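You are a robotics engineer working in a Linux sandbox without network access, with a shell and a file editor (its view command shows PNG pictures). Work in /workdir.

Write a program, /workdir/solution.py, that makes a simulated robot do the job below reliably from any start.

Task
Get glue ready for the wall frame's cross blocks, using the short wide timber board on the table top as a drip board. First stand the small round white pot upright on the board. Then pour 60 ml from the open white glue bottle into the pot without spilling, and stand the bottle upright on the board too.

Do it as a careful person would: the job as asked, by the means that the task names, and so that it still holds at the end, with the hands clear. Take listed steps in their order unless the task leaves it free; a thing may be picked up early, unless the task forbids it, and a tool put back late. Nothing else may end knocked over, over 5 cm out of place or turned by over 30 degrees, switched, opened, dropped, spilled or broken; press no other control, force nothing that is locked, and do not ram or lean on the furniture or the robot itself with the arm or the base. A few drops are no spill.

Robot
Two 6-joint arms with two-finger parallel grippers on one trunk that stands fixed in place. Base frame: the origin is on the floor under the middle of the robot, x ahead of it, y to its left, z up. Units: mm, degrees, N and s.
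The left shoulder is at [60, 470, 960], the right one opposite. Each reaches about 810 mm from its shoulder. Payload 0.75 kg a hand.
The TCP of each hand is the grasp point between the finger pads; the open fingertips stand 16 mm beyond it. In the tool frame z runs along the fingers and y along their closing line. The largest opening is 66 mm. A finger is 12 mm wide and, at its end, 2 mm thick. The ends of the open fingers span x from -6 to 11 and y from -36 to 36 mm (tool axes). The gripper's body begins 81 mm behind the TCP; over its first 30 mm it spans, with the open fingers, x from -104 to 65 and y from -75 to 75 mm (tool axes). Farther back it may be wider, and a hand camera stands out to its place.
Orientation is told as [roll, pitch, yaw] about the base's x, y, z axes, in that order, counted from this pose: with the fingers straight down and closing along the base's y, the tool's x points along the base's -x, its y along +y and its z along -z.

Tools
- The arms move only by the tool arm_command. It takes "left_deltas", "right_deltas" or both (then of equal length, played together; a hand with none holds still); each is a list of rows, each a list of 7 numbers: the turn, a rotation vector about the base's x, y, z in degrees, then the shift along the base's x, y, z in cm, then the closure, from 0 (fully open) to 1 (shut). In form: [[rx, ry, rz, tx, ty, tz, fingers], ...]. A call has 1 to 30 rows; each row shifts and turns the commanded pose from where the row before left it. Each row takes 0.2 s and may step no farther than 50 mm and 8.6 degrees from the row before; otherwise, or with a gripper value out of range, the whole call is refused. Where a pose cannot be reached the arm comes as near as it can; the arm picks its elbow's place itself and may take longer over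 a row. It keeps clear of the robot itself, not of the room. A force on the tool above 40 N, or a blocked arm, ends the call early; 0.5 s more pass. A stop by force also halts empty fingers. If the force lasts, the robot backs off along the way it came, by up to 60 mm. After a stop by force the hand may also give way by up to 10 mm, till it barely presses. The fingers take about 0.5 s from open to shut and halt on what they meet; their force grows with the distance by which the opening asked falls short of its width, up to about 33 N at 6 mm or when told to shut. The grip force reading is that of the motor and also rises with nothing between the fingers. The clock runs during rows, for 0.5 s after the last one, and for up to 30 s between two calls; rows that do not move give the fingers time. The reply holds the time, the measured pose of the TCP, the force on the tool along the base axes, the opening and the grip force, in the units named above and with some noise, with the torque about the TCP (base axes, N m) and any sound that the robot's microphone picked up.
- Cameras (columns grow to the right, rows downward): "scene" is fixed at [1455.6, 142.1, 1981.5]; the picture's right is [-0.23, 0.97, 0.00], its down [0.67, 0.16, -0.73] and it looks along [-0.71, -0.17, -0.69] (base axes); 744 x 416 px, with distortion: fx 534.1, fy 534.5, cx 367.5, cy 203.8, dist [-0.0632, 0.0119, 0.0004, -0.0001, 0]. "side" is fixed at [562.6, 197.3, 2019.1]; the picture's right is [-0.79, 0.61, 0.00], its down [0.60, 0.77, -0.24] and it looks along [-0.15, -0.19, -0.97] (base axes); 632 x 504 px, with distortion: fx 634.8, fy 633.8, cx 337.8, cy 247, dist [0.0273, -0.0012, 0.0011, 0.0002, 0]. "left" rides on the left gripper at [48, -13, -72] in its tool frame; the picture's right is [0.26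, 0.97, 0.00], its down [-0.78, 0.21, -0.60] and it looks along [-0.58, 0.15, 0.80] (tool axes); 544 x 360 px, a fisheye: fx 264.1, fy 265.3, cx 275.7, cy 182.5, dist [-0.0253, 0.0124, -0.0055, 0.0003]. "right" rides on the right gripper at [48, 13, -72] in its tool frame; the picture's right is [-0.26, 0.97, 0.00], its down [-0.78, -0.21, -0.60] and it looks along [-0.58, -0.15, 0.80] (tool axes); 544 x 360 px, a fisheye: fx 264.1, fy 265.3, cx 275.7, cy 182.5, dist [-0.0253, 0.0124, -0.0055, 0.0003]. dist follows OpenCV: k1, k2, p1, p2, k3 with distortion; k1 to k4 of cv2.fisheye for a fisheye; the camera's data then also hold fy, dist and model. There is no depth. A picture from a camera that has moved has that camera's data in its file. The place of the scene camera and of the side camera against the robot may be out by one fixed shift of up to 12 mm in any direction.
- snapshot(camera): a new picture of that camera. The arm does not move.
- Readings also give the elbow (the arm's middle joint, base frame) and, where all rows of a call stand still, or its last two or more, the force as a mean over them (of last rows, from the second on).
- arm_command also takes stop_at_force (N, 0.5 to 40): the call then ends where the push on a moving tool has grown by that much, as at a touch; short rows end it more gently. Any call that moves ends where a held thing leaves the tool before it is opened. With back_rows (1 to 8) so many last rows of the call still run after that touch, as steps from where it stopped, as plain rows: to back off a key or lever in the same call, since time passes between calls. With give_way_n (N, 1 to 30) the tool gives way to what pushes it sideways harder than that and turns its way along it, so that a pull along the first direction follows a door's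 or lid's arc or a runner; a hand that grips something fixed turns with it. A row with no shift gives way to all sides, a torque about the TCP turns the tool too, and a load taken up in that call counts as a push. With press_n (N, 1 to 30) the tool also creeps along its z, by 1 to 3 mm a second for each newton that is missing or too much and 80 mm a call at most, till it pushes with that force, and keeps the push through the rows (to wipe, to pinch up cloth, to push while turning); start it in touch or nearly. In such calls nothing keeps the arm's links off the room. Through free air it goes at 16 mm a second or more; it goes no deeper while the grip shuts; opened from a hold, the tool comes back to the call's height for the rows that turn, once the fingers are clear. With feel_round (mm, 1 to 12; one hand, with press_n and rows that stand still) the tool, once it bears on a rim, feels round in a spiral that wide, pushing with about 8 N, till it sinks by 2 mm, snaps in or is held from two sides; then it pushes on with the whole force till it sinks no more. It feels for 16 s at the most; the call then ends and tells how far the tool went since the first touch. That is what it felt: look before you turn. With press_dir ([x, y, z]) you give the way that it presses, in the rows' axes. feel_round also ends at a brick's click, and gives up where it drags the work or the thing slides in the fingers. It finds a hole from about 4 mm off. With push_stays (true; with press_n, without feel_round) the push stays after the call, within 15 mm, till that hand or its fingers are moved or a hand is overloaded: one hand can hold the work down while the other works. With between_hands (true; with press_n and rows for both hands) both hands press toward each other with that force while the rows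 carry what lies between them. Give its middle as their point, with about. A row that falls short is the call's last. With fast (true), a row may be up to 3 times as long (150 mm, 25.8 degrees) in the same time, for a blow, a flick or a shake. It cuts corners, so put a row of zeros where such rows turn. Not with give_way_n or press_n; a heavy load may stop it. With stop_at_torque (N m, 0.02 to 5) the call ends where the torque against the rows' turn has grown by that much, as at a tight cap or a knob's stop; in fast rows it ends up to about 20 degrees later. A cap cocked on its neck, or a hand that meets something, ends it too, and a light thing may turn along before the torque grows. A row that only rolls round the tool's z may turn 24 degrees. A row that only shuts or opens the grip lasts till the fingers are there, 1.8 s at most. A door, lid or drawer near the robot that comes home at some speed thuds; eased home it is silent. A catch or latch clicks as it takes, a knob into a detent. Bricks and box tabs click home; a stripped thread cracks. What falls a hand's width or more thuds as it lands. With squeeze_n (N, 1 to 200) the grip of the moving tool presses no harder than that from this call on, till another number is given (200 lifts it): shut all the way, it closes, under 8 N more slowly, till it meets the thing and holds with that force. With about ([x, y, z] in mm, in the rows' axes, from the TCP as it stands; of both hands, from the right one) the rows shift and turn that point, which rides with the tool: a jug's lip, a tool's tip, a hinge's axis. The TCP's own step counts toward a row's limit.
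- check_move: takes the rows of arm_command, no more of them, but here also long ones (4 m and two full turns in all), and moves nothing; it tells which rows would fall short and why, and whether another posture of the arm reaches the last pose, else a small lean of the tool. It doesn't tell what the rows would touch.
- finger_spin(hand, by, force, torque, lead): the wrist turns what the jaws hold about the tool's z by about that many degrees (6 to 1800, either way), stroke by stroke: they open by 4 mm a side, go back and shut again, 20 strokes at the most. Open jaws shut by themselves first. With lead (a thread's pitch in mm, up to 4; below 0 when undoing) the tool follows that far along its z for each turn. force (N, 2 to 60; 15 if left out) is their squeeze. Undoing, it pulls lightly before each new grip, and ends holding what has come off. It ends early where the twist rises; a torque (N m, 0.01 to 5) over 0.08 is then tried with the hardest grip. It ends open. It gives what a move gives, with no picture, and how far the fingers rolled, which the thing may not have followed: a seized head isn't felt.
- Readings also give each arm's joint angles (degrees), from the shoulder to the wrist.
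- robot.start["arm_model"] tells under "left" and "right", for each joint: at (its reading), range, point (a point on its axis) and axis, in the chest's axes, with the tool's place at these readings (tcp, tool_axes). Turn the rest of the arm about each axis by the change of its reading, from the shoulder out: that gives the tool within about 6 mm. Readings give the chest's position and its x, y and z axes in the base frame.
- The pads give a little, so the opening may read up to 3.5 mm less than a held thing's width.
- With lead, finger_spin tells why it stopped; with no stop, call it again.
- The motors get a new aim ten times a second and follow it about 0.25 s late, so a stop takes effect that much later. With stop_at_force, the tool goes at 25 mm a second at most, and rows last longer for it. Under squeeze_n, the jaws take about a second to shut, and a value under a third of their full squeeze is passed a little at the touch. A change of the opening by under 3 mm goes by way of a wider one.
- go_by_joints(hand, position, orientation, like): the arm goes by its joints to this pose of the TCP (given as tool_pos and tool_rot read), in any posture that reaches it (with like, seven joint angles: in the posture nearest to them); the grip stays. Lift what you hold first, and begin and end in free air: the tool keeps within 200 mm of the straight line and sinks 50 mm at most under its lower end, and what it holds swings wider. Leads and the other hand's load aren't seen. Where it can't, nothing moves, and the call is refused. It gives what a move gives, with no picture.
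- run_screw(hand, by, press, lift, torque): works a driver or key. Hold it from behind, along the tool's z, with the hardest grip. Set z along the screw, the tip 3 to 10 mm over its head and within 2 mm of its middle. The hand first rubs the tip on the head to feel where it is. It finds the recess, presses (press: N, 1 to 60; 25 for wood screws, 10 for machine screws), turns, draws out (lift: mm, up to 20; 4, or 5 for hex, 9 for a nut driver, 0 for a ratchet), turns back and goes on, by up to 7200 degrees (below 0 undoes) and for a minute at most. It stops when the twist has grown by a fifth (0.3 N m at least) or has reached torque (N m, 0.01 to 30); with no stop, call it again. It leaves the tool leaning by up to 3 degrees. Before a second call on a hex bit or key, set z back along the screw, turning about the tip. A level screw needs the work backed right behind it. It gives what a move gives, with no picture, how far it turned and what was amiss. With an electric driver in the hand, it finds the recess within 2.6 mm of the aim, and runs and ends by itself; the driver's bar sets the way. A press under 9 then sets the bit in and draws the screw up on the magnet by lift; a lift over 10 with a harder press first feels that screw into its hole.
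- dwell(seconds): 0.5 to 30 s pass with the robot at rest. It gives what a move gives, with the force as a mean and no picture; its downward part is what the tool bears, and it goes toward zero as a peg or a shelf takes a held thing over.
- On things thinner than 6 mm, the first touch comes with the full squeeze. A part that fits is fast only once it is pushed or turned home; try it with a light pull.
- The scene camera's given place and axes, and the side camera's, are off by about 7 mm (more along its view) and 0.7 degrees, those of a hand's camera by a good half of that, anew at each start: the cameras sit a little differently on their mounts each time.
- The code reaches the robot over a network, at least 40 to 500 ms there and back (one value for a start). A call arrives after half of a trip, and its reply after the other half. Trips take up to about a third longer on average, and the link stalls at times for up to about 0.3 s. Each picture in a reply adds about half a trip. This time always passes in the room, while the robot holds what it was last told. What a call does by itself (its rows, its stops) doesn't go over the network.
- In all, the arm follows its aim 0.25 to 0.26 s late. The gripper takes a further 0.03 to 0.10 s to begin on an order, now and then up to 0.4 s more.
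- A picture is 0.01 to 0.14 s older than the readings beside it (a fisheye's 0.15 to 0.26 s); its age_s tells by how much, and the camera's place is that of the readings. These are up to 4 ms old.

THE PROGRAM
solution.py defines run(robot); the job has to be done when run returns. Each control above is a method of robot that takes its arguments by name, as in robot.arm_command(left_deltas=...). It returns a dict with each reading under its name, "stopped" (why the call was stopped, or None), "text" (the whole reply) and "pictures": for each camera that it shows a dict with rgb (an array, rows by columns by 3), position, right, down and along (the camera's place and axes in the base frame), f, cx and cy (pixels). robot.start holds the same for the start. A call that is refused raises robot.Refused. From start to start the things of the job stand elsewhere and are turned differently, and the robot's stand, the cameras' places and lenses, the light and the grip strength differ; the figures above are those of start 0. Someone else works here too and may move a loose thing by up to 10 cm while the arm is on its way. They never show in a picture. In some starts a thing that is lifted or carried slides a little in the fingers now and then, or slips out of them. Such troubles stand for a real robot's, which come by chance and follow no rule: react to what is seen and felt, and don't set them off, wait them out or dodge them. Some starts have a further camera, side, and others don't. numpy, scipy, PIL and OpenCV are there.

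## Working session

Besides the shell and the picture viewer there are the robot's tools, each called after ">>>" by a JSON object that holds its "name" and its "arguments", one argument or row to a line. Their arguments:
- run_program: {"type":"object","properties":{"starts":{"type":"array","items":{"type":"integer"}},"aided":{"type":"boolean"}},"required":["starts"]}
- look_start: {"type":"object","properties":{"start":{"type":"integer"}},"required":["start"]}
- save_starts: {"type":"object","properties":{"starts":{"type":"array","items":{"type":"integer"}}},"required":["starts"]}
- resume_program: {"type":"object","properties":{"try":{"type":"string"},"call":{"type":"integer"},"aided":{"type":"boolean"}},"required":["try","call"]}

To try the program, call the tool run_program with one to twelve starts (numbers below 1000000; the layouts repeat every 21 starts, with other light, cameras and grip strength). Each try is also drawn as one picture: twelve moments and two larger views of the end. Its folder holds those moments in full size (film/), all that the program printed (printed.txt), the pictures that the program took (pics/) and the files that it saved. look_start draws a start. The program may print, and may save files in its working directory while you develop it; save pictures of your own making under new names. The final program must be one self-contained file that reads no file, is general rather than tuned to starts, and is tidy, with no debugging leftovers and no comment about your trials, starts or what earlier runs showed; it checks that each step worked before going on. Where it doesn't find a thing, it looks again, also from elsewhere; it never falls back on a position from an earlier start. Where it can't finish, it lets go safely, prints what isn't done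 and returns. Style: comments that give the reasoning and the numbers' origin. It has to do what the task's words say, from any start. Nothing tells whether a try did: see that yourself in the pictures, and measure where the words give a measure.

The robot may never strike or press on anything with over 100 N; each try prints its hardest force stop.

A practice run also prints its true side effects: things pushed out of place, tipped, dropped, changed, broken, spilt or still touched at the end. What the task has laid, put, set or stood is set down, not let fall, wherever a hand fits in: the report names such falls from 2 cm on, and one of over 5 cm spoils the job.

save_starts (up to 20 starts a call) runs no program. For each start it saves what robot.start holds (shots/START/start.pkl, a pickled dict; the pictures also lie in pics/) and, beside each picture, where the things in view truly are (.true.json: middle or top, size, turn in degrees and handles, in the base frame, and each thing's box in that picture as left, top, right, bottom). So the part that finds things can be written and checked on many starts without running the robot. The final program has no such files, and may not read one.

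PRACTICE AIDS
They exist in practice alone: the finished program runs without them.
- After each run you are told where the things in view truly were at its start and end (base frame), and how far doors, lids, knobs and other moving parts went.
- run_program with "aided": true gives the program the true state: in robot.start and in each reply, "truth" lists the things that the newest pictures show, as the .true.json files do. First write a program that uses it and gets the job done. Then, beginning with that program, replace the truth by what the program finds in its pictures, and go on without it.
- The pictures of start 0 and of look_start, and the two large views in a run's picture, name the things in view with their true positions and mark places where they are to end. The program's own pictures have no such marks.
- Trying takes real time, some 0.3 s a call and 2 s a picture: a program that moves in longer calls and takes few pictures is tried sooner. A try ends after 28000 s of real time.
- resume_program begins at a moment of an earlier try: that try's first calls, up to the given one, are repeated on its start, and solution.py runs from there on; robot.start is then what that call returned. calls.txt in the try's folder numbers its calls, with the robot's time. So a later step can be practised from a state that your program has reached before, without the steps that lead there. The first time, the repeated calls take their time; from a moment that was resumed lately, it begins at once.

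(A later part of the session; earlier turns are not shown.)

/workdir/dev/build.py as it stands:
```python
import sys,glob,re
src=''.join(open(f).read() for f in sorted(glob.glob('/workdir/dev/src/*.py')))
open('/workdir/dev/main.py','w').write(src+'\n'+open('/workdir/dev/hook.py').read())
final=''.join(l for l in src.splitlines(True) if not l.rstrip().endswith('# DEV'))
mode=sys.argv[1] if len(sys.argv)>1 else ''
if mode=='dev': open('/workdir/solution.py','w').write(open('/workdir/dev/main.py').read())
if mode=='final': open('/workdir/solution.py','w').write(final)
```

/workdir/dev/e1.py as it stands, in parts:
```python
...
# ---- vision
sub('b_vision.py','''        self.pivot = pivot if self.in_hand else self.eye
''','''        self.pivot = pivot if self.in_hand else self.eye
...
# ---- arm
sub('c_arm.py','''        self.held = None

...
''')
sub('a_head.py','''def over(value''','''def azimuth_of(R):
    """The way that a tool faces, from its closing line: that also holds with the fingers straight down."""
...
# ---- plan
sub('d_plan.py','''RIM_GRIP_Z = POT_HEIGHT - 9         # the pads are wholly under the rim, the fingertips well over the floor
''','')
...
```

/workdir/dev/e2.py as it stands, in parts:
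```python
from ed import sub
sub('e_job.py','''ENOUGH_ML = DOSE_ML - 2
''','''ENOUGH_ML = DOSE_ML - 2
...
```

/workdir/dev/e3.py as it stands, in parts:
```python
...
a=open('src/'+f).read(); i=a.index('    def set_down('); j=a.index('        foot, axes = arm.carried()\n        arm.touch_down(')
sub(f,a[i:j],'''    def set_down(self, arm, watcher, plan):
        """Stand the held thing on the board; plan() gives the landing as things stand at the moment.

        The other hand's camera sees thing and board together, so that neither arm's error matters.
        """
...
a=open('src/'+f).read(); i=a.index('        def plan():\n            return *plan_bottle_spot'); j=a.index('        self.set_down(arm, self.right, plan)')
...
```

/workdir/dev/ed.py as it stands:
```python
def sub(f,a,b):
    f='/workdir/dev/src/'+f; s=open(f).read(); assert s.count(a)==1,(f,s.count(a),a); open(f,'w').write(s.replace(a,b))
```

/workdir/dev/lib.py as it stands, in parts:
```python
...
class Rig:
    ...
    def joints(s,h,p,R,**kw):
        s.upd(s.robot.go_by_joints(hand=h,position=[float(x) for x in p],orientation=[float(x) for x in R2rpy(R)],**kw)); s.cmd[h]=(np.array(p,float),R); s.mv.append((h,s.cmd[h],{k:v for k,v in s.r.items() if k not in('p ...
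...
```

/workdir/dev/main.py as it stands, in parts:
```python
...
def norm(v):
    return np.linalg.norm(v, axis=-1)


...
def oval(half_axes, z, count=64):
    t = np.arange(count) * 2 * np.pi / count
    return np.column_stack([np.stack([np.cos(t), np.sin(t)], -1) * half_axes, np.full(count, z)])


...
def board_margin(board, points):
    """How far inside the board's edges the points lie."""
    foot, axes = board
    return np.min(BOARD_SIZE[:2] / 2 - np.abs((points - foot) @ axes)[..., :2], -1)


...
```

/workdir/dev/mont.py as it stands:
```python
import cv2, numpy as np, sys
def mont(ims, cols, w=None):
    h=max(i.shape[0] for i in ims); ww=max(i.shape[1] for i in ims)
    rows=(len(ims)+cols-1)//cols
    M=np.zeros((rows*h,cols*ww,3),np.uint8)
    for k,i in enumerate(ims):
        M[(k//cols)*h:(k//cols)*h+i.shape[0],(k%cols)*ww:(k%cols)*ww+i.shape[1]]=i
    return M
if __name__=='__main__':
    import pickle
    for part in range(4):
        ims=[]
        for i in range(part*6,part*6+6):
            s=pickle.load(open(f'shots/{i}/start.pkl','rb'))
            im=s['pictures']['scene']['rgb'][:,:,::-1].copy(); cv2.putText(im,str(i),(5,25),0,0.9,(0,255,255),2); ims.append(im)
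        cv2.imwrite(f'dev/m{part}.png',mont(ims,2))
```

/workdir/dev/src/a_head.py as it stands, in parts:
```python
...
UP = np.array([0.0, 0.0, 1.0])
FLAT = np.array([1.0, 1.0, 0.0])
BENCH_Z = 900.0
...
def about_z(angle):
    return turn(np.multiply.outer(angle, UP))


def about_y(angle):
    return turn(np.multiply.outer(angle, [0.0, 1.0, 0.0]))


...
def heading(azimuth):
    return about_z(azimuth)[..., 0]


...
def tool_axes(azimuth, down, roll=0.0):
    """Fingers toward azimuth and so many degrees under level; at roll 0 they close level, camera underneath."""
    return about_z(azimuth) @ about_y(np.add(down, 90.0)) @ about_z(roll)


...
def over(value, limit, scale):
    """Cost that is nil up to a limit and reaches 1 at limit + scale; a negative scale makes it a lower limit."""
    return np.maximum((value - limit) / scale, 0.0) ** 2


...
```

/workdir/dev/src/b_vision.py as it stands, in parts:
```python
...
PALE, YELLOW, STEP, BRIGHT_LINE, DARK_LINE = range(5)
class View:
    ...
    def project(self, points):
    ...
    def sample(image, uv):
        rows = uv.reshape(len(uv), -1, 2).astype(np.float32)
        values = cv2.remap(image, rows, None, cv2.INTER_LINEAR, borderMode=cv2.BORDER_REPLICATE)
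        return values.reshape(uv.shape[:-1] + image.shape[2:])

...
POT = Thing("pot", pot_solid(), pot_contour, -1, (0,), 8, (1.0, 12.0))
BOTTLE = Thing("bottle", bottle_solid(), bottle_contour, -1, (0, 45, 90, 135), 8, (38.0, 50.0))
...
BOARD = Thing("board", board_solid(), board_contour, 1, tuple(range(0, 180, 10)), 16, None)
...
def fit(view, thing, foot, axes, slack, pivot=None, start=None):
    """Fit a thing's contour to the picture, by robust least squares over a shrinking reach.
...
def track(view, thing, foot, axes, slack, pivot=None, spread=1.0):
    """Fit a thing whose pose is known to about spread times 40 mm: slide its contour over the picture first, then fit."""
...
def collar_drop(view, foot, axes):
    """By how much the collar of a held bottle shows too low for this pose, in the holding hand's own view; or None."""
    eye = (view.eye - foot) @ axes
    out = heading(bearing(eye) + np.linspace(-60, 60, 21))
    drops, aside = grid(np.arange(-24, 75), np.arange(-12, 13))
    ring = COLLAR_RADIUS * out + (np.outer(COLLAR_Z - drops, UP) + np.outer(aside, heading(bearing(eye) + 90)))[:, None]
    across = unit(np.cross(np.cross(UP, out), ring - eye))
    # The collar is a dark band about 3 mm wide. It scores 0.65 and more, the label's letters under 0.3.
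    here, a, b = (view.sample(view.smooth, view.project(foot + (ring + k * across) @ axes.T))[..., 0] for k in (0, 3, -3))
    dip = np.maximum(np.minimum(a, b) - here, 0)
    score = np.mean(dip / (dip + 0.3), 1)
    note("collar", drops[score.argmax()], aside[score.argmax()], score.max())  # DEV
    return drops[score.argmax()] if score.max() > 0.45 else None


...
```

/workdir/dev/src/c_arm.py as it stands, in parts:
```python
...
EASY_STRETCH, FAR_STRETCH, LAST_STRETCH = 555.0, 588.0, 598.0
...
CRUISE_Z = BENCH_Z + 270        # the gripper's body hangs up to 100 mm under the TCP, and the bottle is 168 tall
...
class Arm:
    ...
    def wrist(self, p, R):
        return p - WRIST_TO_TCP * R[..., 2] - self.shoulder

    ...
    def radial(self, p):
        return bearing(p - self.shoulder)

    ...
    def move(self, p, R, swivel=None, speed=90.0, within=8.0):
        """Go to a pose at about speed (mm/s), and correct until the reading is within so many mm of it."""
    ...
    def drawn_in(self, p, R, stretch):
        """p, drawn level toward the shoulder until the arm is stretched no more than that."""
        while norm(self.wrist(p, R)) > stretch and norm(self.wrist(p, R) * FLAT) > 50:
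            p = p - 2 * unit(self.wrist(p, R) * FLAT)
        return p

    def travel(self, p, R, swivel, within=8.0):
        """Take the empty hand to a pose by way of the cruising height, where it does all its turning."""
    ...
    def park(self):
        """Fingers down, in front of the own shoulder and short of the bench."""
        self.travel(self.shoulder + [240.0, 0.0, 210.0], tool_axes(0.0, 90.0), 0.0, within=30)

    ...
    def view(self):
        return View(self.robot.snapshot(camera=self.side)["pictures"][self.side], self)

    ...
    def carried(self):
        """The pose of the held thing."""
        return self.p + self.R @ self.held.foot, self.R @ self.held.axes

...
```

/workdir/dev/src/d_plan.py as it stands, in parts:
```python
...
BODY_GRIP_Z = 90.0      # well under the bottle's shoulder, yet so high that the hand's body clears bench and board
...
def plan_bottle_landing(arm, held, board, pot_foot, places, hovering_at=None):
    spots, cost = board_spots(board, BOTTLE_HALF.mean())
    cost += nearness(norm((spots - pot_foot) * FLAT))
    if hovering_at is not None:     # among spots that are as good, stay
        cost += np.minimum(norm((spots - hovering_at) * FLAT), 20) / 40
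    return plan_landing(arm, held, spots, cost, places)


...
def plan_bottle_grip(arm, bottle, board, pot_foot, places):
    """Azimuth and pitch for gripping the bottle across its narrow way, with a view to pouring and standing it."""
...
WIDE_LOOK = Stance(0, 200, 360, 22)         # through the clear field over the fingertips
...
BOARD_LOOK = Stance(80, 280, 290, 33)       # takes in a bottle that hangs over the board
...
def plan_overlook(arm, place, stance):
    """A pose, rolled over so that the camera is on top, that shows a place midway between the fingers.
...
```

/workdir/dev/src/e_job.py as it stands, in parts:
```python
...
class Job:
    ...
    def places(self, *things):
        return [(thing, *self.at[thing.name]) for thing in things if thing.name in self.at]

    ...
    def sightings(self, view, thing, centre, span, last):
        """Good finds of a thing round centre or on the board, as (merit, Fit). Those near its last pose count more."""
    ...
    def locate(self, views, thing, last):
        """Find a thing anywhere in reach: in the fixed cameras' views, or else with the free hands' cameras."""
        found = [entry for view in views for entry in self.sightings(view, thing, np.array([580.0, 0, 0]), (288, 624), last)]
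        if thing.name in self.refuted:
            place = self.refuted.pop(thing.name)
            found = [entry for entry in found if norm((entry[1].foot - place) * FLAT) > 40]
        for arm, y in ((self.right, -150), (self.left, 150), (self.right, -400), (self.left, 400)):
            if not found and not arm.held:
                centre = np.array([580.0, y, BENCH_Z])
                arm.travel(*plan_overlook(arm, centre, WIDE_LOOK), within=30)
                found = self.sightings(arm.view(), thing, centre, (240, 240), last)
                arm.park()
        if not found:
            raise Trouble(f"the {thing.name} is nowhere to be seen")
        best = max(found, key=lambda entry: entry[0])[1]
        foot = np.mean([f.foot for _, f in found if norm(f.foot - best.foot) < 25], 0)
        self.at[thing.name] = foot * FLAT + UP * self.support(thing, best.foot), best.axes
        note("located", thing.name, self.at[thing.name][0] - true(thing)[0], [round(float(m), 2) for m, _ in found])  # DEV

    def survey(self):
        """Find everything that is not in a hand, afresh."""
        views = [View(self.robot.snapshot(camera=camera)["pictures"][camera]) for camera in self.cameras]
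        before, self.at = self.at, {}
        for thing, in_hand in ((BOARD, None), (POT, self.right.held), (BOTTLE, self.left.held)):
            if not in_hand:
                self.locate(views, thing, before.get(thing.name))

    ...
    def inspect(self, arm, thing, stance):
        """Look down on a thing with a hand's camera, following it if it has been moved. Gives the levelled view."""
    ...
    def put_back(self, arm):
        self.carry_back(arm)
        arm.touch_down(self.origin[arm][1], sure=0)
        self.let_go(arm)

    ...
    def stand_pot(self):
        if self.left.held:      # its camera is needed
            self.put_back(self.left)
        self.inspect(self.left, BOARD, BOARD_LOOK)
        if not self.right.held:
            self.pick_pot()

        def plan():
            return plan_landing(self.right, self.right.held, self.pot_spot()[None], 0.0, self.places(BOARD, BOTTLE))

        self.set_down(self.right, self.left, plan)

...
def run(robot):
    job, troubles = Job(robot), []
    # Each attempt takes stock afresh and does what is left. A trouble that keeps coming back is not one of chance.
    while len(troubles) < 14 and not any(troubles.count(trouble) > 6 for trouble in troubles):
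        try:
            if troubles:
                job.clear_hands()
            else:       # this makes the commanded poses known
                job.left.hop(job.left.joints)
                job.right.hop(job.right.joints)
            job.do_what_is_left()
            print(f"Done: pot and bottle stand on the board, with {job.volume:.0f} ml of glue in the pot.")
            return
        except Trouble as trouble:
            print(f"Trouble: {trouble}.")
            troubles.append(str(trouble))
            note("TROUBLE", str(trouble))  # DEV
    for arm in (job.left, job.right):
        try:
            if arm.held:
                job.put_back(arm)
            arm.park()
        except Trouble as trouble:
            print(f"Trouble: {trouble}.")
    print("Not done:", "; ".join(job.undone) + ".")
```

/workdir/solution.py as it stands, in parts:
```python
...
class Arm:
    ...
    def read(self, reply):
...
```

>>> {"name": "resume_program", "arguments": {
  "try": "028_start51",
  "call": 48,
  "aided": true
}}

```text
start 51: the program ran to its end; ended at 170 s after 50 calls; force stops 18, the hardest at 40 N; side effects: glue pot is still touched; picture: runs/031_start51/film.png
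truly, at the start (base frame, mm): glue pot middle [670.0, -285.0, 923.0], turned -16.0 degrees; dusty timber offcut middle [670.0, -62.0, 919.0], turned 21.0 degrees; glue bottle middle [617.0, 288.0, 984.0], turned -153.0 degrees
truly, at the end (base frame, mm): glue pot middle [733.0, -258.0, 927.0], turned 3.0 degrees; dusty timber offcut middle [670.0, -62.0, 919.0], turned 21.0 degrees; glue bottle middle [617.0, 288.0, 984.0], turned -153.0 degrees; paint brush middle [944.0, -265.0, 907.0], turned -55.0 degrees; clamp screw middle [872.0, -475.0, 910.0], turned to 0.0 degrees (shut 0.0, open 5400.0); glue bottle cap middle [750.0, 200.0, 908.0], turned -90.0 degrees; clamp pad middle [946.0, -475.0, 910.0], slid to 0.0 (shut 0.0, open 60.0); C-clamp middle [972.0, -505.0, 910.0], turned -180.0 degrees
truly, parts that move: clamp screw turns from 0 (shut) to 5400 (open) degrees: 0 at the start, 0 to 0 on the way, 0 at the end; clamp pad slides from 0 (shut) to 60 (open) mm: 0 at the start, 0 to 0 on the way, 0 at the end
 6. -1.] 
[143] STOP right stopped in row 2 (right hand): the force on the tool passed its limit at 40 N (the readings are from after the stop); the commanded pose is now the measured one [ 702.5 -221.7 1030.8] [-30.3, -10.2, -10.3] [ 20.2  56.9  23.6   4.   56.2 -23.2]
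[144] STOP right stopped in row 1 (right hand): the force on the tool passed its limit at 40 N (the readings are from after the stop); the commanded pose is now the measured one [ 701.5 -220.  1032.1] [11.7, 4.0, 4.5] [ 20.3  56.3  24.7   4.   55.4 -22.4]
[150] STOP right stopped in row 2 (right hand): the force on the tool passed its limit at 40 N (the readings are from after the stop); the commanded pose is now the measured one [ 703.3 -220.6 1013.1] [-10.7, -3.6, -4.4] [ 20.2  58.5  23.2   4.3  56.9 -23.2]
[151] STOP right stopped in row 1 (right hand): the force on the tool passed its limit at 40 N (the readings are from after the stop); the commanded pose is now the measured one [ 703.6 -221.5 1016.6] [-25.7, -9.6, -9.7] [ 20.2  58.1  23.6   4.   56.4 -22.7]
[152] STOP right stopped in row 1 (right hand): the force on the tool passed its limit at 40 N (the readings are from after the stop); the commanded pose is now the measured one [ 703.9 -220.5 1014.1] [21.9, 7.8, 7.5] [ 20.1  58.   24.3   4.3  55.8 -22.7]
[154] STOP right stopped in row 3 (right hand): the force on the tool passed its limit at 40 N (the readings are from after the stop); the commanded pose is now the measured one [ 703.1 -220.  1013.2] [6.5, 1.9, 1.9] [ 20.2  57.6  25.2   4.2  55.  -23.2]
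[155] STOP right stopped in row 2 (right hand): the force on the tool passed its limit at 40 N (the readings are from after the stop); the commanded pose is now the measured one [ 703.7 -220.5 1009.8] [1.7, 1.4, 0.8] [ 20.1  57.4  26.4   4.4  53.9 -23.4]
[156] STOP right stopped in row 2 (right hand): the force on the tool passed its limit at 40 N (the readings are from after the stop); the commanded pose is now the measured one [ 704.1 -220.5 1007.7] [5.6, 2.0, 1.1] [ 20.2  57.2  27.3   4.4  53.  -23.4]
[158] STOP right stopped in row 1 (right hand): the force on the tool passed its limit at 40 N (the readings are from after the stop); the commanded pose is now the measured one [ 702.9 -221.6 1006.3] [18.5, 6.6, 6.1] [ 20.1  56.4  29.    4.4  51.9 -24. ]
[169] touch at -17.9 20.17 [ 0.2 -1.3  0.3 -0.3 -0.6  0.4]
down 170.0 [ 702.  -220.1  948.2] [ 20.2  56.5  40.1   5.5  40.6 -25. ] [ 0.2 -1.3  0.3 -0.2 -0.5  0.3] [23.  9. -1.]
```

```bash
cd /workdir/dev && sed 's/the force on the tool.*measured one//' ../runs/031_start51/printed.txt | cut -c1-200
```

```text
[103] STOP right stopped in row 3 (right hand):  [ 696.6 -213.1 1029.5] [17.5, 7.5, 7.7] [ 21.2  56.1  25.2   3.3  55.7 -21.8]
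[104] STOP right stopped in row 3 (right hand):  [ 687.  -203.7 1029.8] [-27.7, -10.3, -9.6] [ 22.4  54.4  28.2   2.5  55.  -21. ]
in 108.8 [ 569.7  -25.9 1024.9] [42.9 52.8 31.8 -7.9 53.4 -5.2] [ 0.3  0.4  0.4  0.1 -0.2  0.7] [-20. -20.  -8.] 
out 113.6 [ 703.4 -219.2 1020.8] [ 20.2  58.3  22.5   4.7  57.  -23.4] [ 0.   0.1  0.7 -0.1 -0.5  0.1] [-34. -12.  -9.] 
[115] STOP right stopped in row 4 (right hand):  [ 690.6 -198.  1009.1] [-20.7, -8.9, -4.9] [ 22.6  57.8  25.1   3.1  56.3 -21.1]
[116] STOP right stopped in row 4 (right hand):  [ 670.5 -168.  1014.8] [-31.6, -15.9, -9.9] [ 26.   55.5  28.2   1.3  55.4 -17.7]
[117] STOP right stopped in row 4 (right hand):  [ 652.1 -141.4 1006.6] [-27.0, -15.0, -9.1] [ 29.2  55.   30.2  -0.7  55.1 -15.5]
in 122.6 [ 569.9  -27.1 1027.4] [43.  52.4 32.4 -8.4 52.9 -4.8] [ 0.1 -2.4  0.6  0.1 -0.3  0.1] [15. 14. -0.] 
out 127.4 [ 701.4 -221.  1030.1] [ 20.1  57.1  23.2   4.5  57.1 -23.3] [-0.1 -0.   0.8  0.1 -0.6 -0.3] [-34. -11. -10.] 
[129] STOP right stopped in row 4 (right hand):  [ 691.3 -204.2 1023.8] [-5.7, -1.8, -1.8] [ 22.1  56.7  24.6   3.1  57.  -21.3]
[130] STOP right stopped in row 3 (right hand):  [ 683.6 -198.1 1025.6] [-26.0, -11.5, -7.6] [ 23.   55.   27.4   2.3  56.1 -20.6]
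[131] STOP right stopped in row 3 (right hand):  [ 665.3 -167.8 1019. ] [-24.4, -10.8, -8.2] [ 26.3  54.4  29.1   0.8  55.9 -17.6]
[132] STOP right stopped in row 3 (right hand):  [ 647.8 -143.8 1025. ] [-30.2, -16.0, -9.2] [ 29.2  52.8  31.   -0.7  55.4 -15.4]
in 134.3 [ 569.4  -26.9 1025.8] [43.  52.2 32.9 -8.3 52.7 -5.1] [ 0.1 -0.1  0.1 -0.2 -0.2  0.4] [-24. -23.  -8.] 
out 142.2 [ 702.9 -220.7 1025.7] [ 20.2  57.7  22.8   4.2  56.9 -23.2] [ 0.1 -3.5  1.4 -0.1 -0.8  0.7] [19.  6. -1.] 
[143] STOP right stopped in row 2 (right hand):  [ 702.5 -221.7 1030.8] [-30.3, -10.2, -10.3] [ 20.2  56.9  23.6   4.   56.2 -23.2]
[144] STOP right stopped in row 1 (right hand):  [ 701.5 -220.  1032.1] [11.7, 4.0, 4.5] [ 20.3  56.3  24.7   4.   55.4 -22.4]
[150] STOP right stopped in row 2 (right hand):  [ 703.3 -220.6 1013.1] [-10.7, -3.6, -4.4] [ 20.2  58.5  23.2   4.3  56.9 -23.2]
[151] STOP right stopped in row 1 (right hand):  [ 703.6 -221.5 1016.6] [-25.7, -9.6, -9.7] [ 20.2  58.1  23.6   4.   56.4 -22.7]
[152] STOP right stopped in row 1 (right hand):  [ 703.9 -220.5 1014.1] [21.9, 7.8, 7.5] [ 20.1  58.   24.3   4.3  55.8 -22.7]
[154] STOP right stopped in row 3 (right hand):  [ 703.1 -220.  1013.2] [6.5, 1.9, 1.9] [ 20.2  57.6  25.2   4.2  55.  -23.2]
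[155] STOP right stopped in row 2 (right hand):  [ 703.7 -220.5 1009.8] [1.7, 1.4, 0.8] [ 20.1  57.4  26.4   4.4  53.9 -23.4]
[156] STOP right stopped in row 2 (right hand):  [ 704.1 -220.5 1007.7] [5.6, 2.0, 1.1] [ 20.2  57.2  27.3   4.4  53.  -23.4]
[158] STOP right stopped in row 1 (right hand):  [ 702.9 -221.6 1006.3] [18.5, 6.6, 6.1] [ 20.1  56.4  29.    4.4  51.9 -24. ]
[169] touch at -17.9 20.17 [ 0.2 -1.3  0.3 -0.3 -0.6  0.4]
down 170.0 [ 702.  -220.1  948.2] [ 20.2  56.5  40.1   5.5  40.6 -25. ] [ 0.2 -1.3  0.3 -0.2 -0.5  0.3] [23.  9. -1.] 
```

```bash
cd /workdir/dev && python3 build.py final && cd .. && wc -l solution.py && awk 'length>120{print FILENAME": "FNR": "length}' solution.py | wc -l && awk 'length>124{print FNR": "length": "$0}' solution.py; grep -n "note(\|trace(\|judge(\|true(\|DEV\|open(" solution.py; python3 - <<'E'
import ast,re
src=open('/workdir/solution.py').read(); t=ast.parse(src)
names=set()
for n in ast.walk(t):
    if isinstance(n,(ast.FunctionDef,ast.ClassDef)): names.add(n.name)
    if isinstance(n,ast.Name) and isinstance(n.ctx,ast.Store): names.add(n.id)
    if isinstance(n,ast.Attribute) and isinstance(n.ctx,ast.Store): names.add(n.attr)
print([n for n in names if len(re.findall(r'\b'+n+r'\b',src))<2])
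# unused locals
for f in ast.walk(t):
    if isinstance(f,ast.FunctionDef):
        st={n.id for n in ast.walk(f) if isinstance(n,ast.Name) and isinstance(n.ctx,ast.Store)}|{a.arg for a in f.args.args}
        ld={n.id for n in ast.walk(f) if isinstance(n,ast.Name) and isinstance(n.ctx,ast.Load)}
        u=st-ld-{'_','self'}
        if u: print(f.name,u)
E
```

```text
1428 solution.py
23
419: 129:             again = [track(view, thing, place, best.axes @ about_z(a), slack) for a in (thing.yaws if thing is BOTTLE else (0,))]
524: 126:         R = about_z(q[..., 0]) @ about_y(q[..., 1] + q[..., 2]) @ about_z(q[..., 3]) @ about_y(q[..., 4]) @ about_z(q[..., 5])
553: 127:                 + over(q[..., 1], 72, 4) + over(swivel, 150, 10) + over(bend, 90, 8) + over(bend, 15, -3) + over(roll, 160, 5))
1018: 125:         found = [entry for view in views for entry in self.sightings(view, thing, np.array([580.0, 0, 0]), (288, 624), last)]
1114: 127:         """A last look before the fingers go round a thing. So close, only a part of it shows: enough to tell if it is gone."""
1252: 126:         azimuth, down = plan_bottle_grip(arm, self.at["bottle"], self.at["board"], self.at["pot"][0], self.places(BOARD, POT))
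1275: 133:             return plan_bottle_landing(arm, arm.held, self.at["board"], self.at["pot"][0], self.places(BOARD, POT), arm.carried()[0])
[]
```

```bash
cd /workdir && awk 'length>120{print FNR": "length": "$0}' solution.py
```

```text
146: 122:             self.eye = self.pivot + (self.eye + self.arm.R @ self.arm.mount + self.arm.error - self.pivot) @ self.arm.tilt
181: 123:         strength = np.where(kinds == PALE, yellow + 0.15 * np.abs(light), np.sqrt(0.3 * light**2 + yellow**2 + 2 * red**2))
230: 123:     pieces = [(points[keep], tangents[keep], np.full(len(points), kind)[keep]) for (points, tangents), keep, kind in parts]
377: 122:     """Fit a thing whose pose is known to about spread times 40 mm: slide its contour over the picture first, then fit."""
387: 122:         pixels_per_mm = np.stack([view.project(middle + shift + e) - view.project(middle + shift) for e in np.eye(3)], -1)
417: 123:         if thing is not POT and best.quality > 0.15:    # a patch tells little about the oval's yaw, and a long edge slides
419: 129:             again = [track(view, thing, place, best.axes @ about_z(a), slack) for a in (thing.yaws if thing is BOTTLE else (0,))]
448: 122:     here, a, b = (view.sample(view.smooth, view.project(foot + (ring + k * across) @ axes.T))[..., 0] for k in (0, 3, -3))
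485: 121: # From shoulder to wrist. Near the full 606 mm the joints' friction reads as a great force on the tool and stops the arm.
524: 126:         R = about_z(q[..., 0]) @ about_y(q[..., 1] + q[..., 2]) @ about_z(q[..., 3]) @ about_y(q[..., 4]) @ about_z(q[..., 5])
553: 127:                 + over(q[..., 1], 72, 4) + over(swivel, 150, 10) + over(bend, 90, 8) + over(bend, 15, -3) + over(roll, 160, 5))
616: 123:         """Go to a joint command by the joints. Unlike rows this passes a stretched wrist, and it sets the command anew."""
622: 121:             reply = self.robot.go_by_joints(hand=self.side, position=(p - self.error).tolist(), orientation=rpy.tolist(),
689: 123:                 self.move(self.drawn_in(self.p * FLAT + CRUISE_Z * UP, self.R, EASY_STRETCH), self.R, speed=140, within=30)
841: 123:     """The tool's axes that face azimuth and hold a thing upright, however it sits in the fingers; then raised by slant."""
955: 124:     R = tool_axes(arm.radial(place) + arm.inward * turns, np.degrees(np.arctan2(stance.up, stance.out)) - stance.off, 180.0)
992: 121:         """The height at which a thing stands whose foot is seen there. Near the board's edge the height seen decides."""
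1018: 125:         found = [entry for view in views for entry in self.sightings(view, thing, np.array([580.0, 0, 0]), (288, 624), last)]
1114: 127:         """A last look before the fingers go round a thing. So close, only a part of it shows: enough to tell if it is gone."""
1252: 126:         azimuth, down = plan_bottle_grip(arm, self.at["bottle"], self.at["board"], self.at["pot"][0], self.places(BOARD, POT))
1259: 121:             arm.move(self.at["bottle"][0] + BODY_GRIP_Z * UP - back * heading(azimuth), arm.tilt @ R, speed=50, within=4)
1275: 133:             return plan_bottle_landing(arm, arm.held, self.at["board"], self.at["pot"][0], self.places(BOARD, POT), arm.carried()[0])
1311: 124:             # The loaded wrist trails by up to 15 degrees, but that grows by 6 at most on the way. Much more is a false fit.
```

```bash
cd /workdir/dev && python3 - <<'E'
from ed import sub
A,B,C,D,E='a_head.py','b_vision.py','c_arm.py','d_plan.py','e_job.py'
import glob
def s(old,new):
    for f in (A,B,C,D,E):
        if old in open('src/'+f).read(): return sub(f,old,new)
    raise SystemExit('missing '+old)
s('''            self.eye = self.pivot + (self.eye + self.arm.R @ self.arm.mount + self.arm.error - self.pivot) @ self.arm.tilt
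''','''            eye = self.eye + self.arm.R @ self.arm.mount + self.arm.error
            self.eye = self.pivot + (eye - self.pivot) @ self.arm.tilt
''')
s('''        strength = np.where(kinds == PALE, yellow + 0.15 * np.abs(light), np.sqrt(0.3 * light**2 + yellow**2 + 2 * red**2))
''','''        any_step = np.sqrt(0.3 * light**2 + yellow**2 + 2 * red**2)
        strength = np.where(kinds == PALE, yellow + 0.15 * np.abs(light), any_step)
''')
s('''    pieces = [(points[keep], tangents[keep], np.full(len(points), kind)[keep]) for (points, tangents), keep, kind in parts]
''','''    pieces = [(points[keep], tangents[keep], np.full(len(points), kind)[keep])
              for (points, tangents), keep, kind in parts]
''')
s('''"""Fit a thing whose pose is known to about spread times 40 mm: slide its contour over the picture first, then fit."""''',
  '''"""Fit a thing whose pose is known to about spread times 40 mm, after sliding its contour over the picture."""''')
s('''        pixels_per_mm = np.stack([view.project(middle + shift + e) - view.project(middle + shift) for e in np.eye(3)], -1)
''','''        pixels_per_mm = (view.project(middle + shift + np.eye(3)) - view.project(middle + shift)).T
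''')
s('''        if thing is not POT and best.quality > 0.15:    # a patch tells little about the oval's yaw, and a long edge slides
            place = best.foot * FLAT + foot * UP
            again = [track(view, thing, place, best.axes @ about_z(a), slack) for a in (thing.yaws if thing is BOTTLE else (0,))]
''','''        # A patch tells little about the oval's yaw, and a long edge slides along itself: so these get a second go.
        if thing is not POT and best.quality > 0.15:
            place, yaws = best.foot * FLAT + foot * UP, thing.yaws if thing is BOTTLE else (0,)
            again = [track(view, thing, place, best.axes @ about_z(yaw), slack) for yaw in yaws]
''')
s('''    here, a, b = (view.sample(view.smooth, view.project(foot + (ring + k * across) @ axes.T))[..., 0] for k in (0, 3, -3))
''','''    here, a, b = (view.sample(view.smooth, view.project(foot + (ring + mm * across) @ axes.T))[..., 0]
                  for mm in (0, 3, -3))
''')
s('''# From shoulder to wrist. Near the full 606 mm the joints' friction reads as a great force on the tool and stops the arm.''',
  '''# From shoulder to wrist. Near the full 606 mm the joints' friction reads as a great force and can stop the arm.''')
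s('''        R = about_z(q[..., 0]) @ about_y(q[..., 1] + q[..., 2]) @ about_z(q[..., 3]) @ about_y(q[..., 4]) @ about_z(q[..., 5])
''','''        forearm = about_z(q[..., 0]) @ about_y(q[..., 1] + q[..., 2])
        R = forearm @ about_z(q[..., 3]) @ about_y(q[..., 4]) @ about_z(q[..., 5])
''')
s('''                + over(q[..., 1], 72, 4) + over(swivel, 150, 10) + over(bend, 90, 8) + over(bend, 15, -3) + over(roll, 160, 5))
''','''                + over(q[..., 1], 72, 4) + over(swivel, 150, 10) + over(roll, 160, 5)
                + over(bend, 90, 8) + over(bend, 15, -3))
''')
s('''"""Go to a joint command by the joints. Unlike rows this passes a stretched wrist, and it sets the command anew."""''',
  '''"""Go to a joint command by the joints. Unlike rows, this passes a stretched wrist and sets the command anew."""''')
s('''            reply = self.robot.go_by_joints(hand=self.side, position=(p - self.error).tolist(), orientation=rpy.tolist(),
                                            like=like.tolist())
''','''            reply = self.robot.go_by_joints(hand=self.side, position=(p - self.error).tolist(),
                                            orientation=rpy.tolist(), like=like.tolist())
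''')
s('''                self.move(self.drawn_in(self.p * FLAT + CRUISE_Z * UP, self.R, EASY_STRETCH), self.R, speed=140, within=30)
            if p[2] < CRUISE_Z - 10:
                self.move(self.drawn_in(p * FLAT + CRUISE_Z * UP, R, EASY_STRETCH), R, swivel, speed=140, within=30)
''','''                overhead = self.drawn_in(self.p * FLAT + CRUISE_Z * UP, self.R, EASY_STRETCH)
                self.move(overhead, self.R, speed=140, within=30)
            if p[2] < CRUISE_Z - 10:
                overhead = self.drawn_in(p * FLAT + CRUISE_Z * UP, R, EASY_STRETCH)
                self.move(overhead, R, swivel, speed=140, within=30)
''')
s('''"""The tool's axes that face azimuth and hold a thing upright, however it sits in the fingers; then raised by slant."""''',
  '''"""The tool's axes that face azimuth and hold a thing upright, however it sits in the fingers; raised by slant."""''')
s('''    R = tool_axes(arm.radial(place) + arm.inward * turns, np.degrees(np.arctan2(stance.up, stance.out)) - stance.off, 180.0)
''','''    down = np.degrees(np.arctan2(stance.up, stance.out)) - stance.off
    R = tool_axes(arm.radial(place) + arm.inward * turns, down, 180.0)
''')
s('''"""The height at which a thing stands whose foot is seen there. Near the board's edge the height seen decides."""''',
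  '''"""The height at which a thing stands whose foot is seen there. Near the board's edge, that seen decides."""''')
s('''        found = [entry for view in views for entry in self.sightings(view, thing, np.array([580.0, 0, 0]), (288, 624), last)]
''','''        centre = np.array([580.0, 0.0, BENCH_Z])        # of that part of the bench which the arms reach
        found = [entry for view in views for entry in self.sightings(view, thing, centre, (288, 624), last)]
''')
s('''                centre = np.array([580.0, y, BENCH_Z])
                arm.travel(*plan_overlook(arm, centre, WIDE_LOOK), within=30)
                found = self.sightings(arm.view(), thing, centre, (240, 240), last)
''','''                arm.travel(*plan_overlook(arm, centre + [0, y, 0], WIDE_LOOK), within=30)
                found = self.sightings(arm.view(), thing, centre + [0, y, 0], (240, 240), last)
''')
s('''"""A last look before the fingers go round a thing. So close, only a part of it shows: enough to tell if it is gone."""''',
  '''"""A last look before the fingers go round a thing. Only a part of it shows, but that tells if it is gone."""''')
s('''        azimuth, down = plan_bottle_grip(arm, self.at["bottle"], self.at["board"], self.at["pot"][0], self.places(BOARD, POT))
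''','''        azimuth, down = plan_bottle_grip(arm, self.at["bottle"], self.at["board"], self.at["pot"][0],
                                         self.places(BOARD, POT))
''')
s('''            arm.move(self.at["bottle"][0] + BODY_GRIP_Z * UP - back * heading(azimuth), arm.tilt @ R, speed=50, within=4)
''','''            p = self.at["bottle"][0] + BODY_GRIP_Z * UP - back * heading(azimuth)
            arm.move(p, arm.tilt @ R, speed=50, within=4)
''')
s('''            return plan_bottle_landing(arm, arm.held, self.at["board"], self.at["pot"][0], self.places(BOARD, POT), arm.carried()[0])
''','''            return plan_bottle_landing(arm, arm.held, self.at["board"], self.at["pot"][0], self.places(BOARD, POT),
                                       hovering_at=arm.carried()[0])
''')
s('''            # The loaded wrist trails by up to 15 degrees, but that grows by 6 at most on the way. Much more is a false fit.
''','''            # The loaded wrist trails by up to 15 degrees, of which 6 come on the way. Twice that means a false fit.
''')
s('''            self.put_back(self.left)
        self.inspect(self.left, BOARD, BOARD_LOOK)
''','''            self.put_back(self.left)
            self.left.park()
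            self.survey()
        self.inspect(self.left, BOARD, BOARD_LOOK)
''')
s('''        except Trouble as trouble:
            print(f"Trouble: {trouble}.")
            troubles''','''        except (Trouble, robot.Refused) as trouble:
            print(f"Trouble: {trouble}.")
            troubles''')
s('''        except Trouble as trouble:
            print(f"Trouble: {trouble}.")
    print("Not''','''        except (Trouble, robot.Refused) as trouble:
            print(f"Trouble: {trouble}.")
    print("Not''')
s('''    # The collar is a dark band about 3 mm wide. It scores 0.65 and more, the label's letters under 0.3.
''','''    # The collar is a dark band about 3 mm wide. Fully in view it scores 0.55 and more, the label's letters under 0.3.
''')
E
python3 build.py final; awk 'length>120{print FNR": "length": "$0}' ../solution.py; python3 -c "import ast;ast.parse(open('/workdir/solution.py').read())"; tail -32 ../solution.py
```

```text
                self.carry_back(arm)
            else:
                if arm.closure > 0.9 or arm.p[2] < BENCH_Z + 140:
                    self.let_go(arm)
                arm.closure = 0.0
                arm.park()


def run(robot):
    job, troubles = Job(robot), []
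    # Each attempt takes stock afresh and does what is left. A trouble that keeps coming back is not one of chance.
    while len(troubles) < 14 and not any(troubles.count(trouble) > 6 for trouble in troubles):
        try:
            if troubles:
                job.clear_hands()
            else:       # this makes the commanded poses known
                job.left.hop(job.left.joints)
                job.right.hop(job.right.joints)
            job.do_what_is_left()
            print(f"Done: pot and bottle stand on the board, with {job.volume:.0f} ml of glue in the pot.")
            return
        except (Trouble, robot.Refused) as trouble:
            print(f"Trouble: {trouble}.")
            troubles.append(str(trouble))
    for arm in (job.left, job.right):
        try:
            if arm.held:
                job.put_back(arm)
            arm.park()
        except (Trouble, robot.Refused) as trouble:
            print(f"Trouble: {trouble}.")
    print("Not done:", "; ".join(job.undone) + ".")
```

>>> {"name": "run_program", "arguments": {
  "starts": [100,101,102,103,104,105,106,107,108,109,110,111]
}}

```text
start 100: the program ran to its end; ended at 260 s after 166 calls; force stops 0; side effects: none; picture: runs/032_start100/film.png
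truly, at the start (base frame, mm): glue pot middle [502.0, -164.0, 923.0], turned -110.0 degrees; dusty timber offcut middle [552.0, 77.0, 919.0], turned -92.0 degrees; glue bottle middle [532.0, 445.0, 984.0], turned 56.0 degrees
truly, at the end (base frame, mm): glue pot middle [550.0, 18.0, 961.0], turned -118.0 degrees; dusty timber offcut middle [552.0, 77.0, 919.0], turned -92.0 degrees; glue bottle middle [557.0, 131.0, 1022.0], turned -14.0 degrees
truly, parts that move: clamp screw turns from 0 (shut) to 5400 (open) degrees: 0 at the start, 0 to 0 on the way, 0 at the end; clamp pad slides from 0 (shut) to 60 (open) mm: 0 at the start, 0 to 0 on the way, 0 at the end
Trouble: the pot is not where it was.
Done: pot and bottle stand on the board, with 61 ml of glue in the pot.

start 101: the program ran to its end; ended at 265 s after 164 calls; force stops 0; side effects: none; picture: runs/032_start101/film.png
truly, at the start (base frame, mm): glue pot middle [651.0, -305.0, 923.0], turned 30.0 degrees; dusty timber offcut middle [561.0, -66.0, 919.0], turned 175.0 degrees; glue bottle middle [589.0, 314.0, 984.0], turned -172.0 degrees
truly, at the end (base frame, mm): glue pot middle [584.0, -67.0, 961.0], turned 45.0 degrees; dusty timber offcut middle [561.0, -66.0, 919.0], turned 175.0 degrees; glue bottle middle [472.0, -73.0, 1022.0], turned 148.0 degrees
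truly, parts that move: clamp screw turns from 0 (shut) to 5400 (open) degrees: 0 at the start, 0 to 0 on the way, 0 at the end; clamp pad slides from 0 (shut) to 60 (open) mm: 0 at the start, 0 to 0 on the way, 0 at the end
Done: pot and bottle stand on the board, with 58 ml of glue in the pot.

start 102: the program ran to its end; ended at 248 s after 158 calls; force stops 0; side effects: none; picture: runs/032_start102/film.png
truly, at the start (base frame, mm): glue pot middle [519.0, -379.0, 923.0], turned -30.0 degrees; dusty timber offcut middle [519.0, -163.0, 919.0], turned 91.0 degrees; glue bottle middle [593.0, 222.0, 984.0], turned 107.0 degrees
truly, at the end (base frame, mm): glue pot middle [508.0, -151.0, 961.0], turned -10.0 degrees; dusty timber offcut middle [519.0, -163.0, 919.0], turned 91.0 degrees; glue bottle middle [543.0, -72.0, 1022.0], turned 150.0 degrees
truly, parts that move: clamp screw turns from 0 (shut) to 5400 (open) degrees: 0 at the start, 0 to 0 on the way, 0 at the end; clamp pad slides from 0 (shut) to 60 (open) mm: 0 at the start, 0 to 0 on the way, 0 at the end
Done: pot and bottle stand on the board, with 62 ml of glue in the pot.

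start 103: the program ran to its end; ended at 246 s after 166 calls; force stops 0; side effects: none; picture: runs/032_start103/film.png
truly, at the start (base frame, mm): glue pot middle [618.0, -230.0, 923.0], turned -2.0 degrees; dusty timber offcut middle [590.0, 118.0, 919.0], turned -90.0 degrees; glue bottle middle [648.0, 389.0, 984.0], turned -30.0 degrees
truly, at the end (base frame, mm): glue pot middle [576.0, 34.0, 961.0], turned 52.0 degrees; dusty timber offcut middle [590.0, 118.0, 919.0], turned -90.0 degrees; glue bottle middle [584.0, 148.0, 1022.0], turned -9.0 degrees
truly, parts that move: clamp screw turns from 0 (shut) to 5400 (open) degrees: 0 at the start, 0 to 0 on the way, 0 at the end; clamp pad slides from 0 (shut) to 60 (open) mm: 0 at the start, 0 to 0 on the way, 0 at the end
Done: pot and bottle stand on the board, with 61 ml of glue in the pot.

start 104: the program ran to its end; ended at 218 s after 151 calls; force stops 0; side effects: none; picture: runs/032_start104/film.png
truly, at the start (base frame, mm): glue pot middle [586.0, -166.0, 923.0], turned 166.0 degrees; dusty timber offcut middle [624.0, 96.0, 919.0], turned -162.0 degrees; glue bottle middle [616.0, 274.0, 984.0], turned 138.0 degrees
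truly, at the end (base frame, mm): glue pot middle [549.0, 58.0, 961.0], turned 151.0 degrees; dusty timber offcut middle [624.0, 96.0, 919.0], turned -162.0 degrees; glue bottle middle [660.0, 113.0, 1022.0], turned 163.0 degrees
truly, parts that move: clamp screw turns from 0 (shut) to 5400 (open) degrees: 0 at the start, 0 to 0 on the way, 0 at the end; clamp pad slides from 0 (shut) to 60 (open) mm: 0 at the start, 0 to 0 on the way, 0 at the end
Done: pot and bottle stand on the board, with 58 ml of glue in the pot.

start 105: the program ran to its end; ended at 247 s after 167 calls; force stops 0; side effects: none; picture: runs/032_start105/film.png
truly, at the start (base frame, mm): glue pot middle [571.0, -217.0, 923.0], turned -109.0 degrees; dusty timber offcut middle [592.0, 133.0, 919.0], turned 16.0 degrees; glue bottle middle [527.0, 301.0, 984.0], turned 109.0 degrees
truly, at the end (base frame, mm): glue pot middle [511.0, 95.0, 961.0], turned -50.0 degrees; dusty timber offcut middle [592.0, 133.0, 919.0], turned 16.0 degrees; glue bottle middle [634.0, 154.0, 1022.0], turned 141.0 degrees
truly, parts that move: clamp screw turns from 0 (shut) to 5400 (open) degrees: 0 at the start, 0 to 0 on the way, 0 at the end; clamp pad slides from 0 (shut) to 60 (open) mm: 0 at the start, 0 to 0 on the way, 0 at the end
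Done: pot and bottle stand on the board, with 60 ml of glue in the pot.

start 106: the program ran to its end; ended at 262 s after 155 calls; force stops 0; side effects: none; picture: runs/032_start106/film.png
truly, at the start (base frame, mm): glue pot middle [628.0, -324.0, 923.0], turned 37.0 degrees; dusty timber offcut middle [568.0, -49.0, 919.0], turned -20.0 degrees; glue bottle middle [527.0, 220.0, 984.0], turned -114.0 degrees
truly, at the end (base frame, mm): glue pot middle [592.0, -54.0, 961.0], turned 45.0 degrees; dusty timber offcut middle [568.0, -49.0, 919.0], turned -20.0 degrees; glue bottle middle [486.0, -38.0, 1022.0], turned -47.0 degrees
truly, parts that move: clamp screw turns from 0 (shut) to 5400 (open) degrees: 0 at the start, 0 to 0 on the way, 0 at the end; clamp pad slides from 0 (shut) to 60 (open) mm: 0 at the start, 0 to 0 on the way, 0 at the end
Done: pot and bottle stand on the board, with 63 ml of glue in the pot.

start 107: the program ran to its end; ended at 273 s after 161 calls; force stops 0; side effects: none; picture: runs/032_start107/film.png
truly, at the start (base frame, mm): glue pot middle [588.0, -177.0, 923.0], turned -85.0 degrees; dusty timber offcut middle [527.0, 65.0, 919.0], turned 98.0 degrees; glue bottle middle [593.0, 402.0, 984.0], turned -72.0 degrees
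truly, at the end (base frame, mm): glue pot middle [534.0, 17.0, 961.0], turned -96.0 degrees; dusty timber offcut middle [527.0, 65.0, 919.0], turned 98.0 degrees; glue bottle middle [515.0, 132.0, 1022.0], turned -17.0 degrees
truly, parts that move: clamp screw turns from 0 (shut) to 5400 (open) degrees: 0 at the start, 0 to 0 on the way, 0 at the end; clamp pad slides from 0 (shut) to 60 (open) mm: 0 at the start, 0 to 0 on the way, 0 at the end
Done: pot and bottle stand on the board, with 59 ml of glue in the pot.

start 108: the program ran to its end; ended at 308 s after 181 calls; force stops 0; side effects: none; picture: runs/032_start108/film.png
truly, at the start (base frame, mm): glue pot middle [535.0, -322.0, 923.0], turned -22.0 degrees; dusty timber offcut middle [556.0, -82.0, 919.0], turned 1.0 degrees; glue bottle middle [591.0, 192.0, 984.0], turned -28.0 degrees
truly, at the end (base frame, mm): glue pot middle [569.0, -83.0, 961.0], turned -10.0 degrees; dusty timber offcut middle [556.0, -82.0, 919.0], turned 1.0 degrees; glue bottle middle [475.0, -102.0, 1022.0], turned -42.0 degrees
truly, parts that move: clamp screw turns from 0 (shut) to 5400 (open) degrees: 0 at the start, 0 to 0 on the way, 0 at the end; clamp pad slides from 0 (shut) to 60 (open) mm: 0 at the start, 0 to 0 on the way, 0 at the end
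Trouble: the pot is not where it was.
Done: pot and bottle stand on the board, with 63 ml of glue in the pot.

start 109: the program ran to its end; ended at 261 s after 168 calls; force stops 0; side effects: none; picture: runs/032_start109/film.png
truly, at the start (base frame, mm): glue pot middle [595.0, -335.0, 923.0], turned -48.0 degrees; dusty timber offcut middle [595.0, 101.0, 919.0], turned -163.0 degrees; glue bottle middle [615.0, 271.0, 984.0], turned -170.0 degrees
truly, at the end (base frame, mm): glue pot middle [522.0, 74.0, 961.0], turned -35.0 degrees; dusty timber offcut middle [595.0, 101.0, 919.0], turned -163.0 degrees; glue bottle middle [647.0, 124.0, 1022.0], turned 136.0 degrees
truly, parts that move: clamp screw turns from 0 (shut) to 5400 (open) degrees: 0 at the start, 0 to 0 on the way, 0 at the end; clamp pad slides from 0 (shut) to 60 (open) mm: 0 at the start, 0 to 0 on the way, 0 at the end
Done: pot and bottle stand on the board, with 59 ml of glue in the pot.

start 110: the program ran to its end; ended at 400 s after 205 calls; force stops 0; side effects: none; picture: runs/032_start110/film.png
truly, at the start (base frame, mm): glue pot middle [693.0, -114.0, 923.0], turned -175.0 degrees; dusty timber offcut middle [540.0, 72.0, 919.0], turned -90.0 degrees; glue bottle middle [571.0, 257.0, 984.0], turned -83.0 degrees
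truly, at the end (base frame, mm): glue pot middle [538.0, 22.0, 961.0], turned -157.0 degrees; dusty timber offcut middle [540.0, 72.0, 919.0], turned -90.0 degrees; glue bottle middle [545.0, 133.0, 1022.0], turned -14.0 degrees
truly, parts that move: clamp screw turns from 0 (shut) to 5400 (open) degrees: 0 at the start, 0 to 0 on the way, 0 at the end; clamp pad slides from 0 (shut) to 60 (open) mm: 0 at the start, 0 to 0 on the way, 0 at the end
Trouble: the bottle has slid in the fingers.
Done: pot and bottle stand on the board, with 58 ml of glue in the pot.

start 111: the program ran to its end; ended at 212 s after 160 calls; force stops 0; side effects: none; picture: runs/032_start111/film.png
truly, at the start (base frame, mm): glue pot middle [536.0, -396.0, 923.0], turned 151.0 degrees; dusty timber offcut middle [463.0, -222.0, 919.0], turned 3.0 degrees; glue bottle middle [523.0, 10.0, 984.0], turned 130.0 degrees; paint brush middle [685.0, -393.0, 907.0], turned -55.0 degrees; glue bottle cap middle [550.0, -100.0, 908.0], turned -90.0 degrees
truly, at the end (base frame, mm): glue pot middle [387.0, -193.0, 961.0], turned 177.0 degrees; dusty timber offcut middle [463.0, -222.0, 919.0], turned 3.0 degrees; glue bottle middle [476.0, -199.0, 1022.0], turned 110.0 degrees
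truly, parts that move: clamp screw turns from 0 (shut) to 5400 (open) degrees: 0 at the start, 0 to 0 on the way, 0 at the end; clamp pad slides from 0 (shut) to 60 (open) mm: 0 at the start, 0 to 0 on the way, 0 at the end
Done: pot and bottle stand on the board, with 59 ml of glue in the pot.
```

```bash
cd /workdir/dev && ls ../runs/032_start100 ../runs/032_start100/film; ls ../runs/032_start100/pics | head -8; ls ../runs/032_start100/pics | wc -l; cat ../runs/032_start100/pics/$(ls ../runs/032_start100/pics | grep json | tail -3 | head -1) | head -c 900; python3 - <<'E'
from u import *
rows={100:((550,18),(552,77,-92),(557,131,-14)),101:((584,-67),(561,-66,175),(472,-73,148)),102:((508,-151),(519,-163,91),(543,-72,150)),103:((576,34),(590,118,-90),(584,148,-9)),
104:((549,58),(624,96,-162),(660,113,163)),105:((511,95),(592,133,16),(634,154,141)),106:((592,-54),(568,-49,-20),(486,-38,-47)),107:((534,17),(527,65,98),(515,132,-17)),
108:((569,-83),(556,-82,1),(475,-102,-42)),109:((522,74),(595,101,-163),(647,124,136)),110:((538,22),(540,72,-90),(545,133,-14)),111:((387,-193),(463,-222,3),(476,-199,110))}
print()
for k,(p,b,t) in rows.items():
    B=(np.array([b[0],b[1],0.]),M.about_z(float(b[2])))
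    pot=np.array([*p,0.])+M.oval(M.POT_FOOT,0); bot=np.array([t[0],t[1],0.])+M.oval(M.BOTTLE_HALF,0)@M.about_z(float(t[2])).T
    print(k,'pot foot inside edge %.0f'%M.board_margin(B,pot).min(),'bottle foot inside edge %.0f'%M.board_margin(B,bot).min(),'gap %.0f'%(M.norm(bot-[*p,0]).min()-42))
E
```

```text
../runs/032_start100:
calls.txt
film
film.png
pics
printed.txt
solution.py

../runs/032_start100/film:
00_0s.png
01_19s.png
02_39s.png
03_61s.png
04_85s.png
05_102s.png
06_113s.png
07_145s.png
08_180s.png
09_212s.png
10_238s.png
11_260s.png
000_left.json
000_left.png
000_right.json
000_right.png
000_scene.json
000_scene.png
000_side.json
000_side.png
132
{"position": [507.4, -183.2, 1271.0], "right": [0.877, -0.414, -0.2439], "down": [-0.4684, -0.6232, -0.6264], "along": [0.1073, 0.6636, -0.7404], "f": 264.1, "cx": 275.7, "cy": 182.5, "fy": 265.3, "dist": [-0.0253, 0.0124, -0.0055, 0.0003], "model": "fisheye", "age_s": 0.216}
100 pot foot inside edge 34 bottle foot inside edge 35 gap 48
101 pot foot inside edge 33 bottle foot inside edge 17 gap 41
102 pot foot inside edge 23 bottle foot inside edge 15 gap 22
103 pot foot inside edge 15 bottle foot inside edge 32 gap 50
104 pot foot inside edge 16 bottle foot inside edge 39 gap 54
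105 pot foot inside edge 10 bottle foot inside edge 32 gap 70
106 pot foot inside edge 30 bottle foot inside edge 24 gap 37
107 pot foot inside edge 34 bottle foot inside edge 37 gap 50
108 pot foot inside edge 33 bottle foot inside edge 24 gap 28
109 pot foot inside edge 21 bottle foot inside edge 33 gap 68
110 pot foot inside edge 32 bottle foot inside edge 33 gap 46
111 pot foot inside edge 1 bottle foot inside edge 16 gap 23
```

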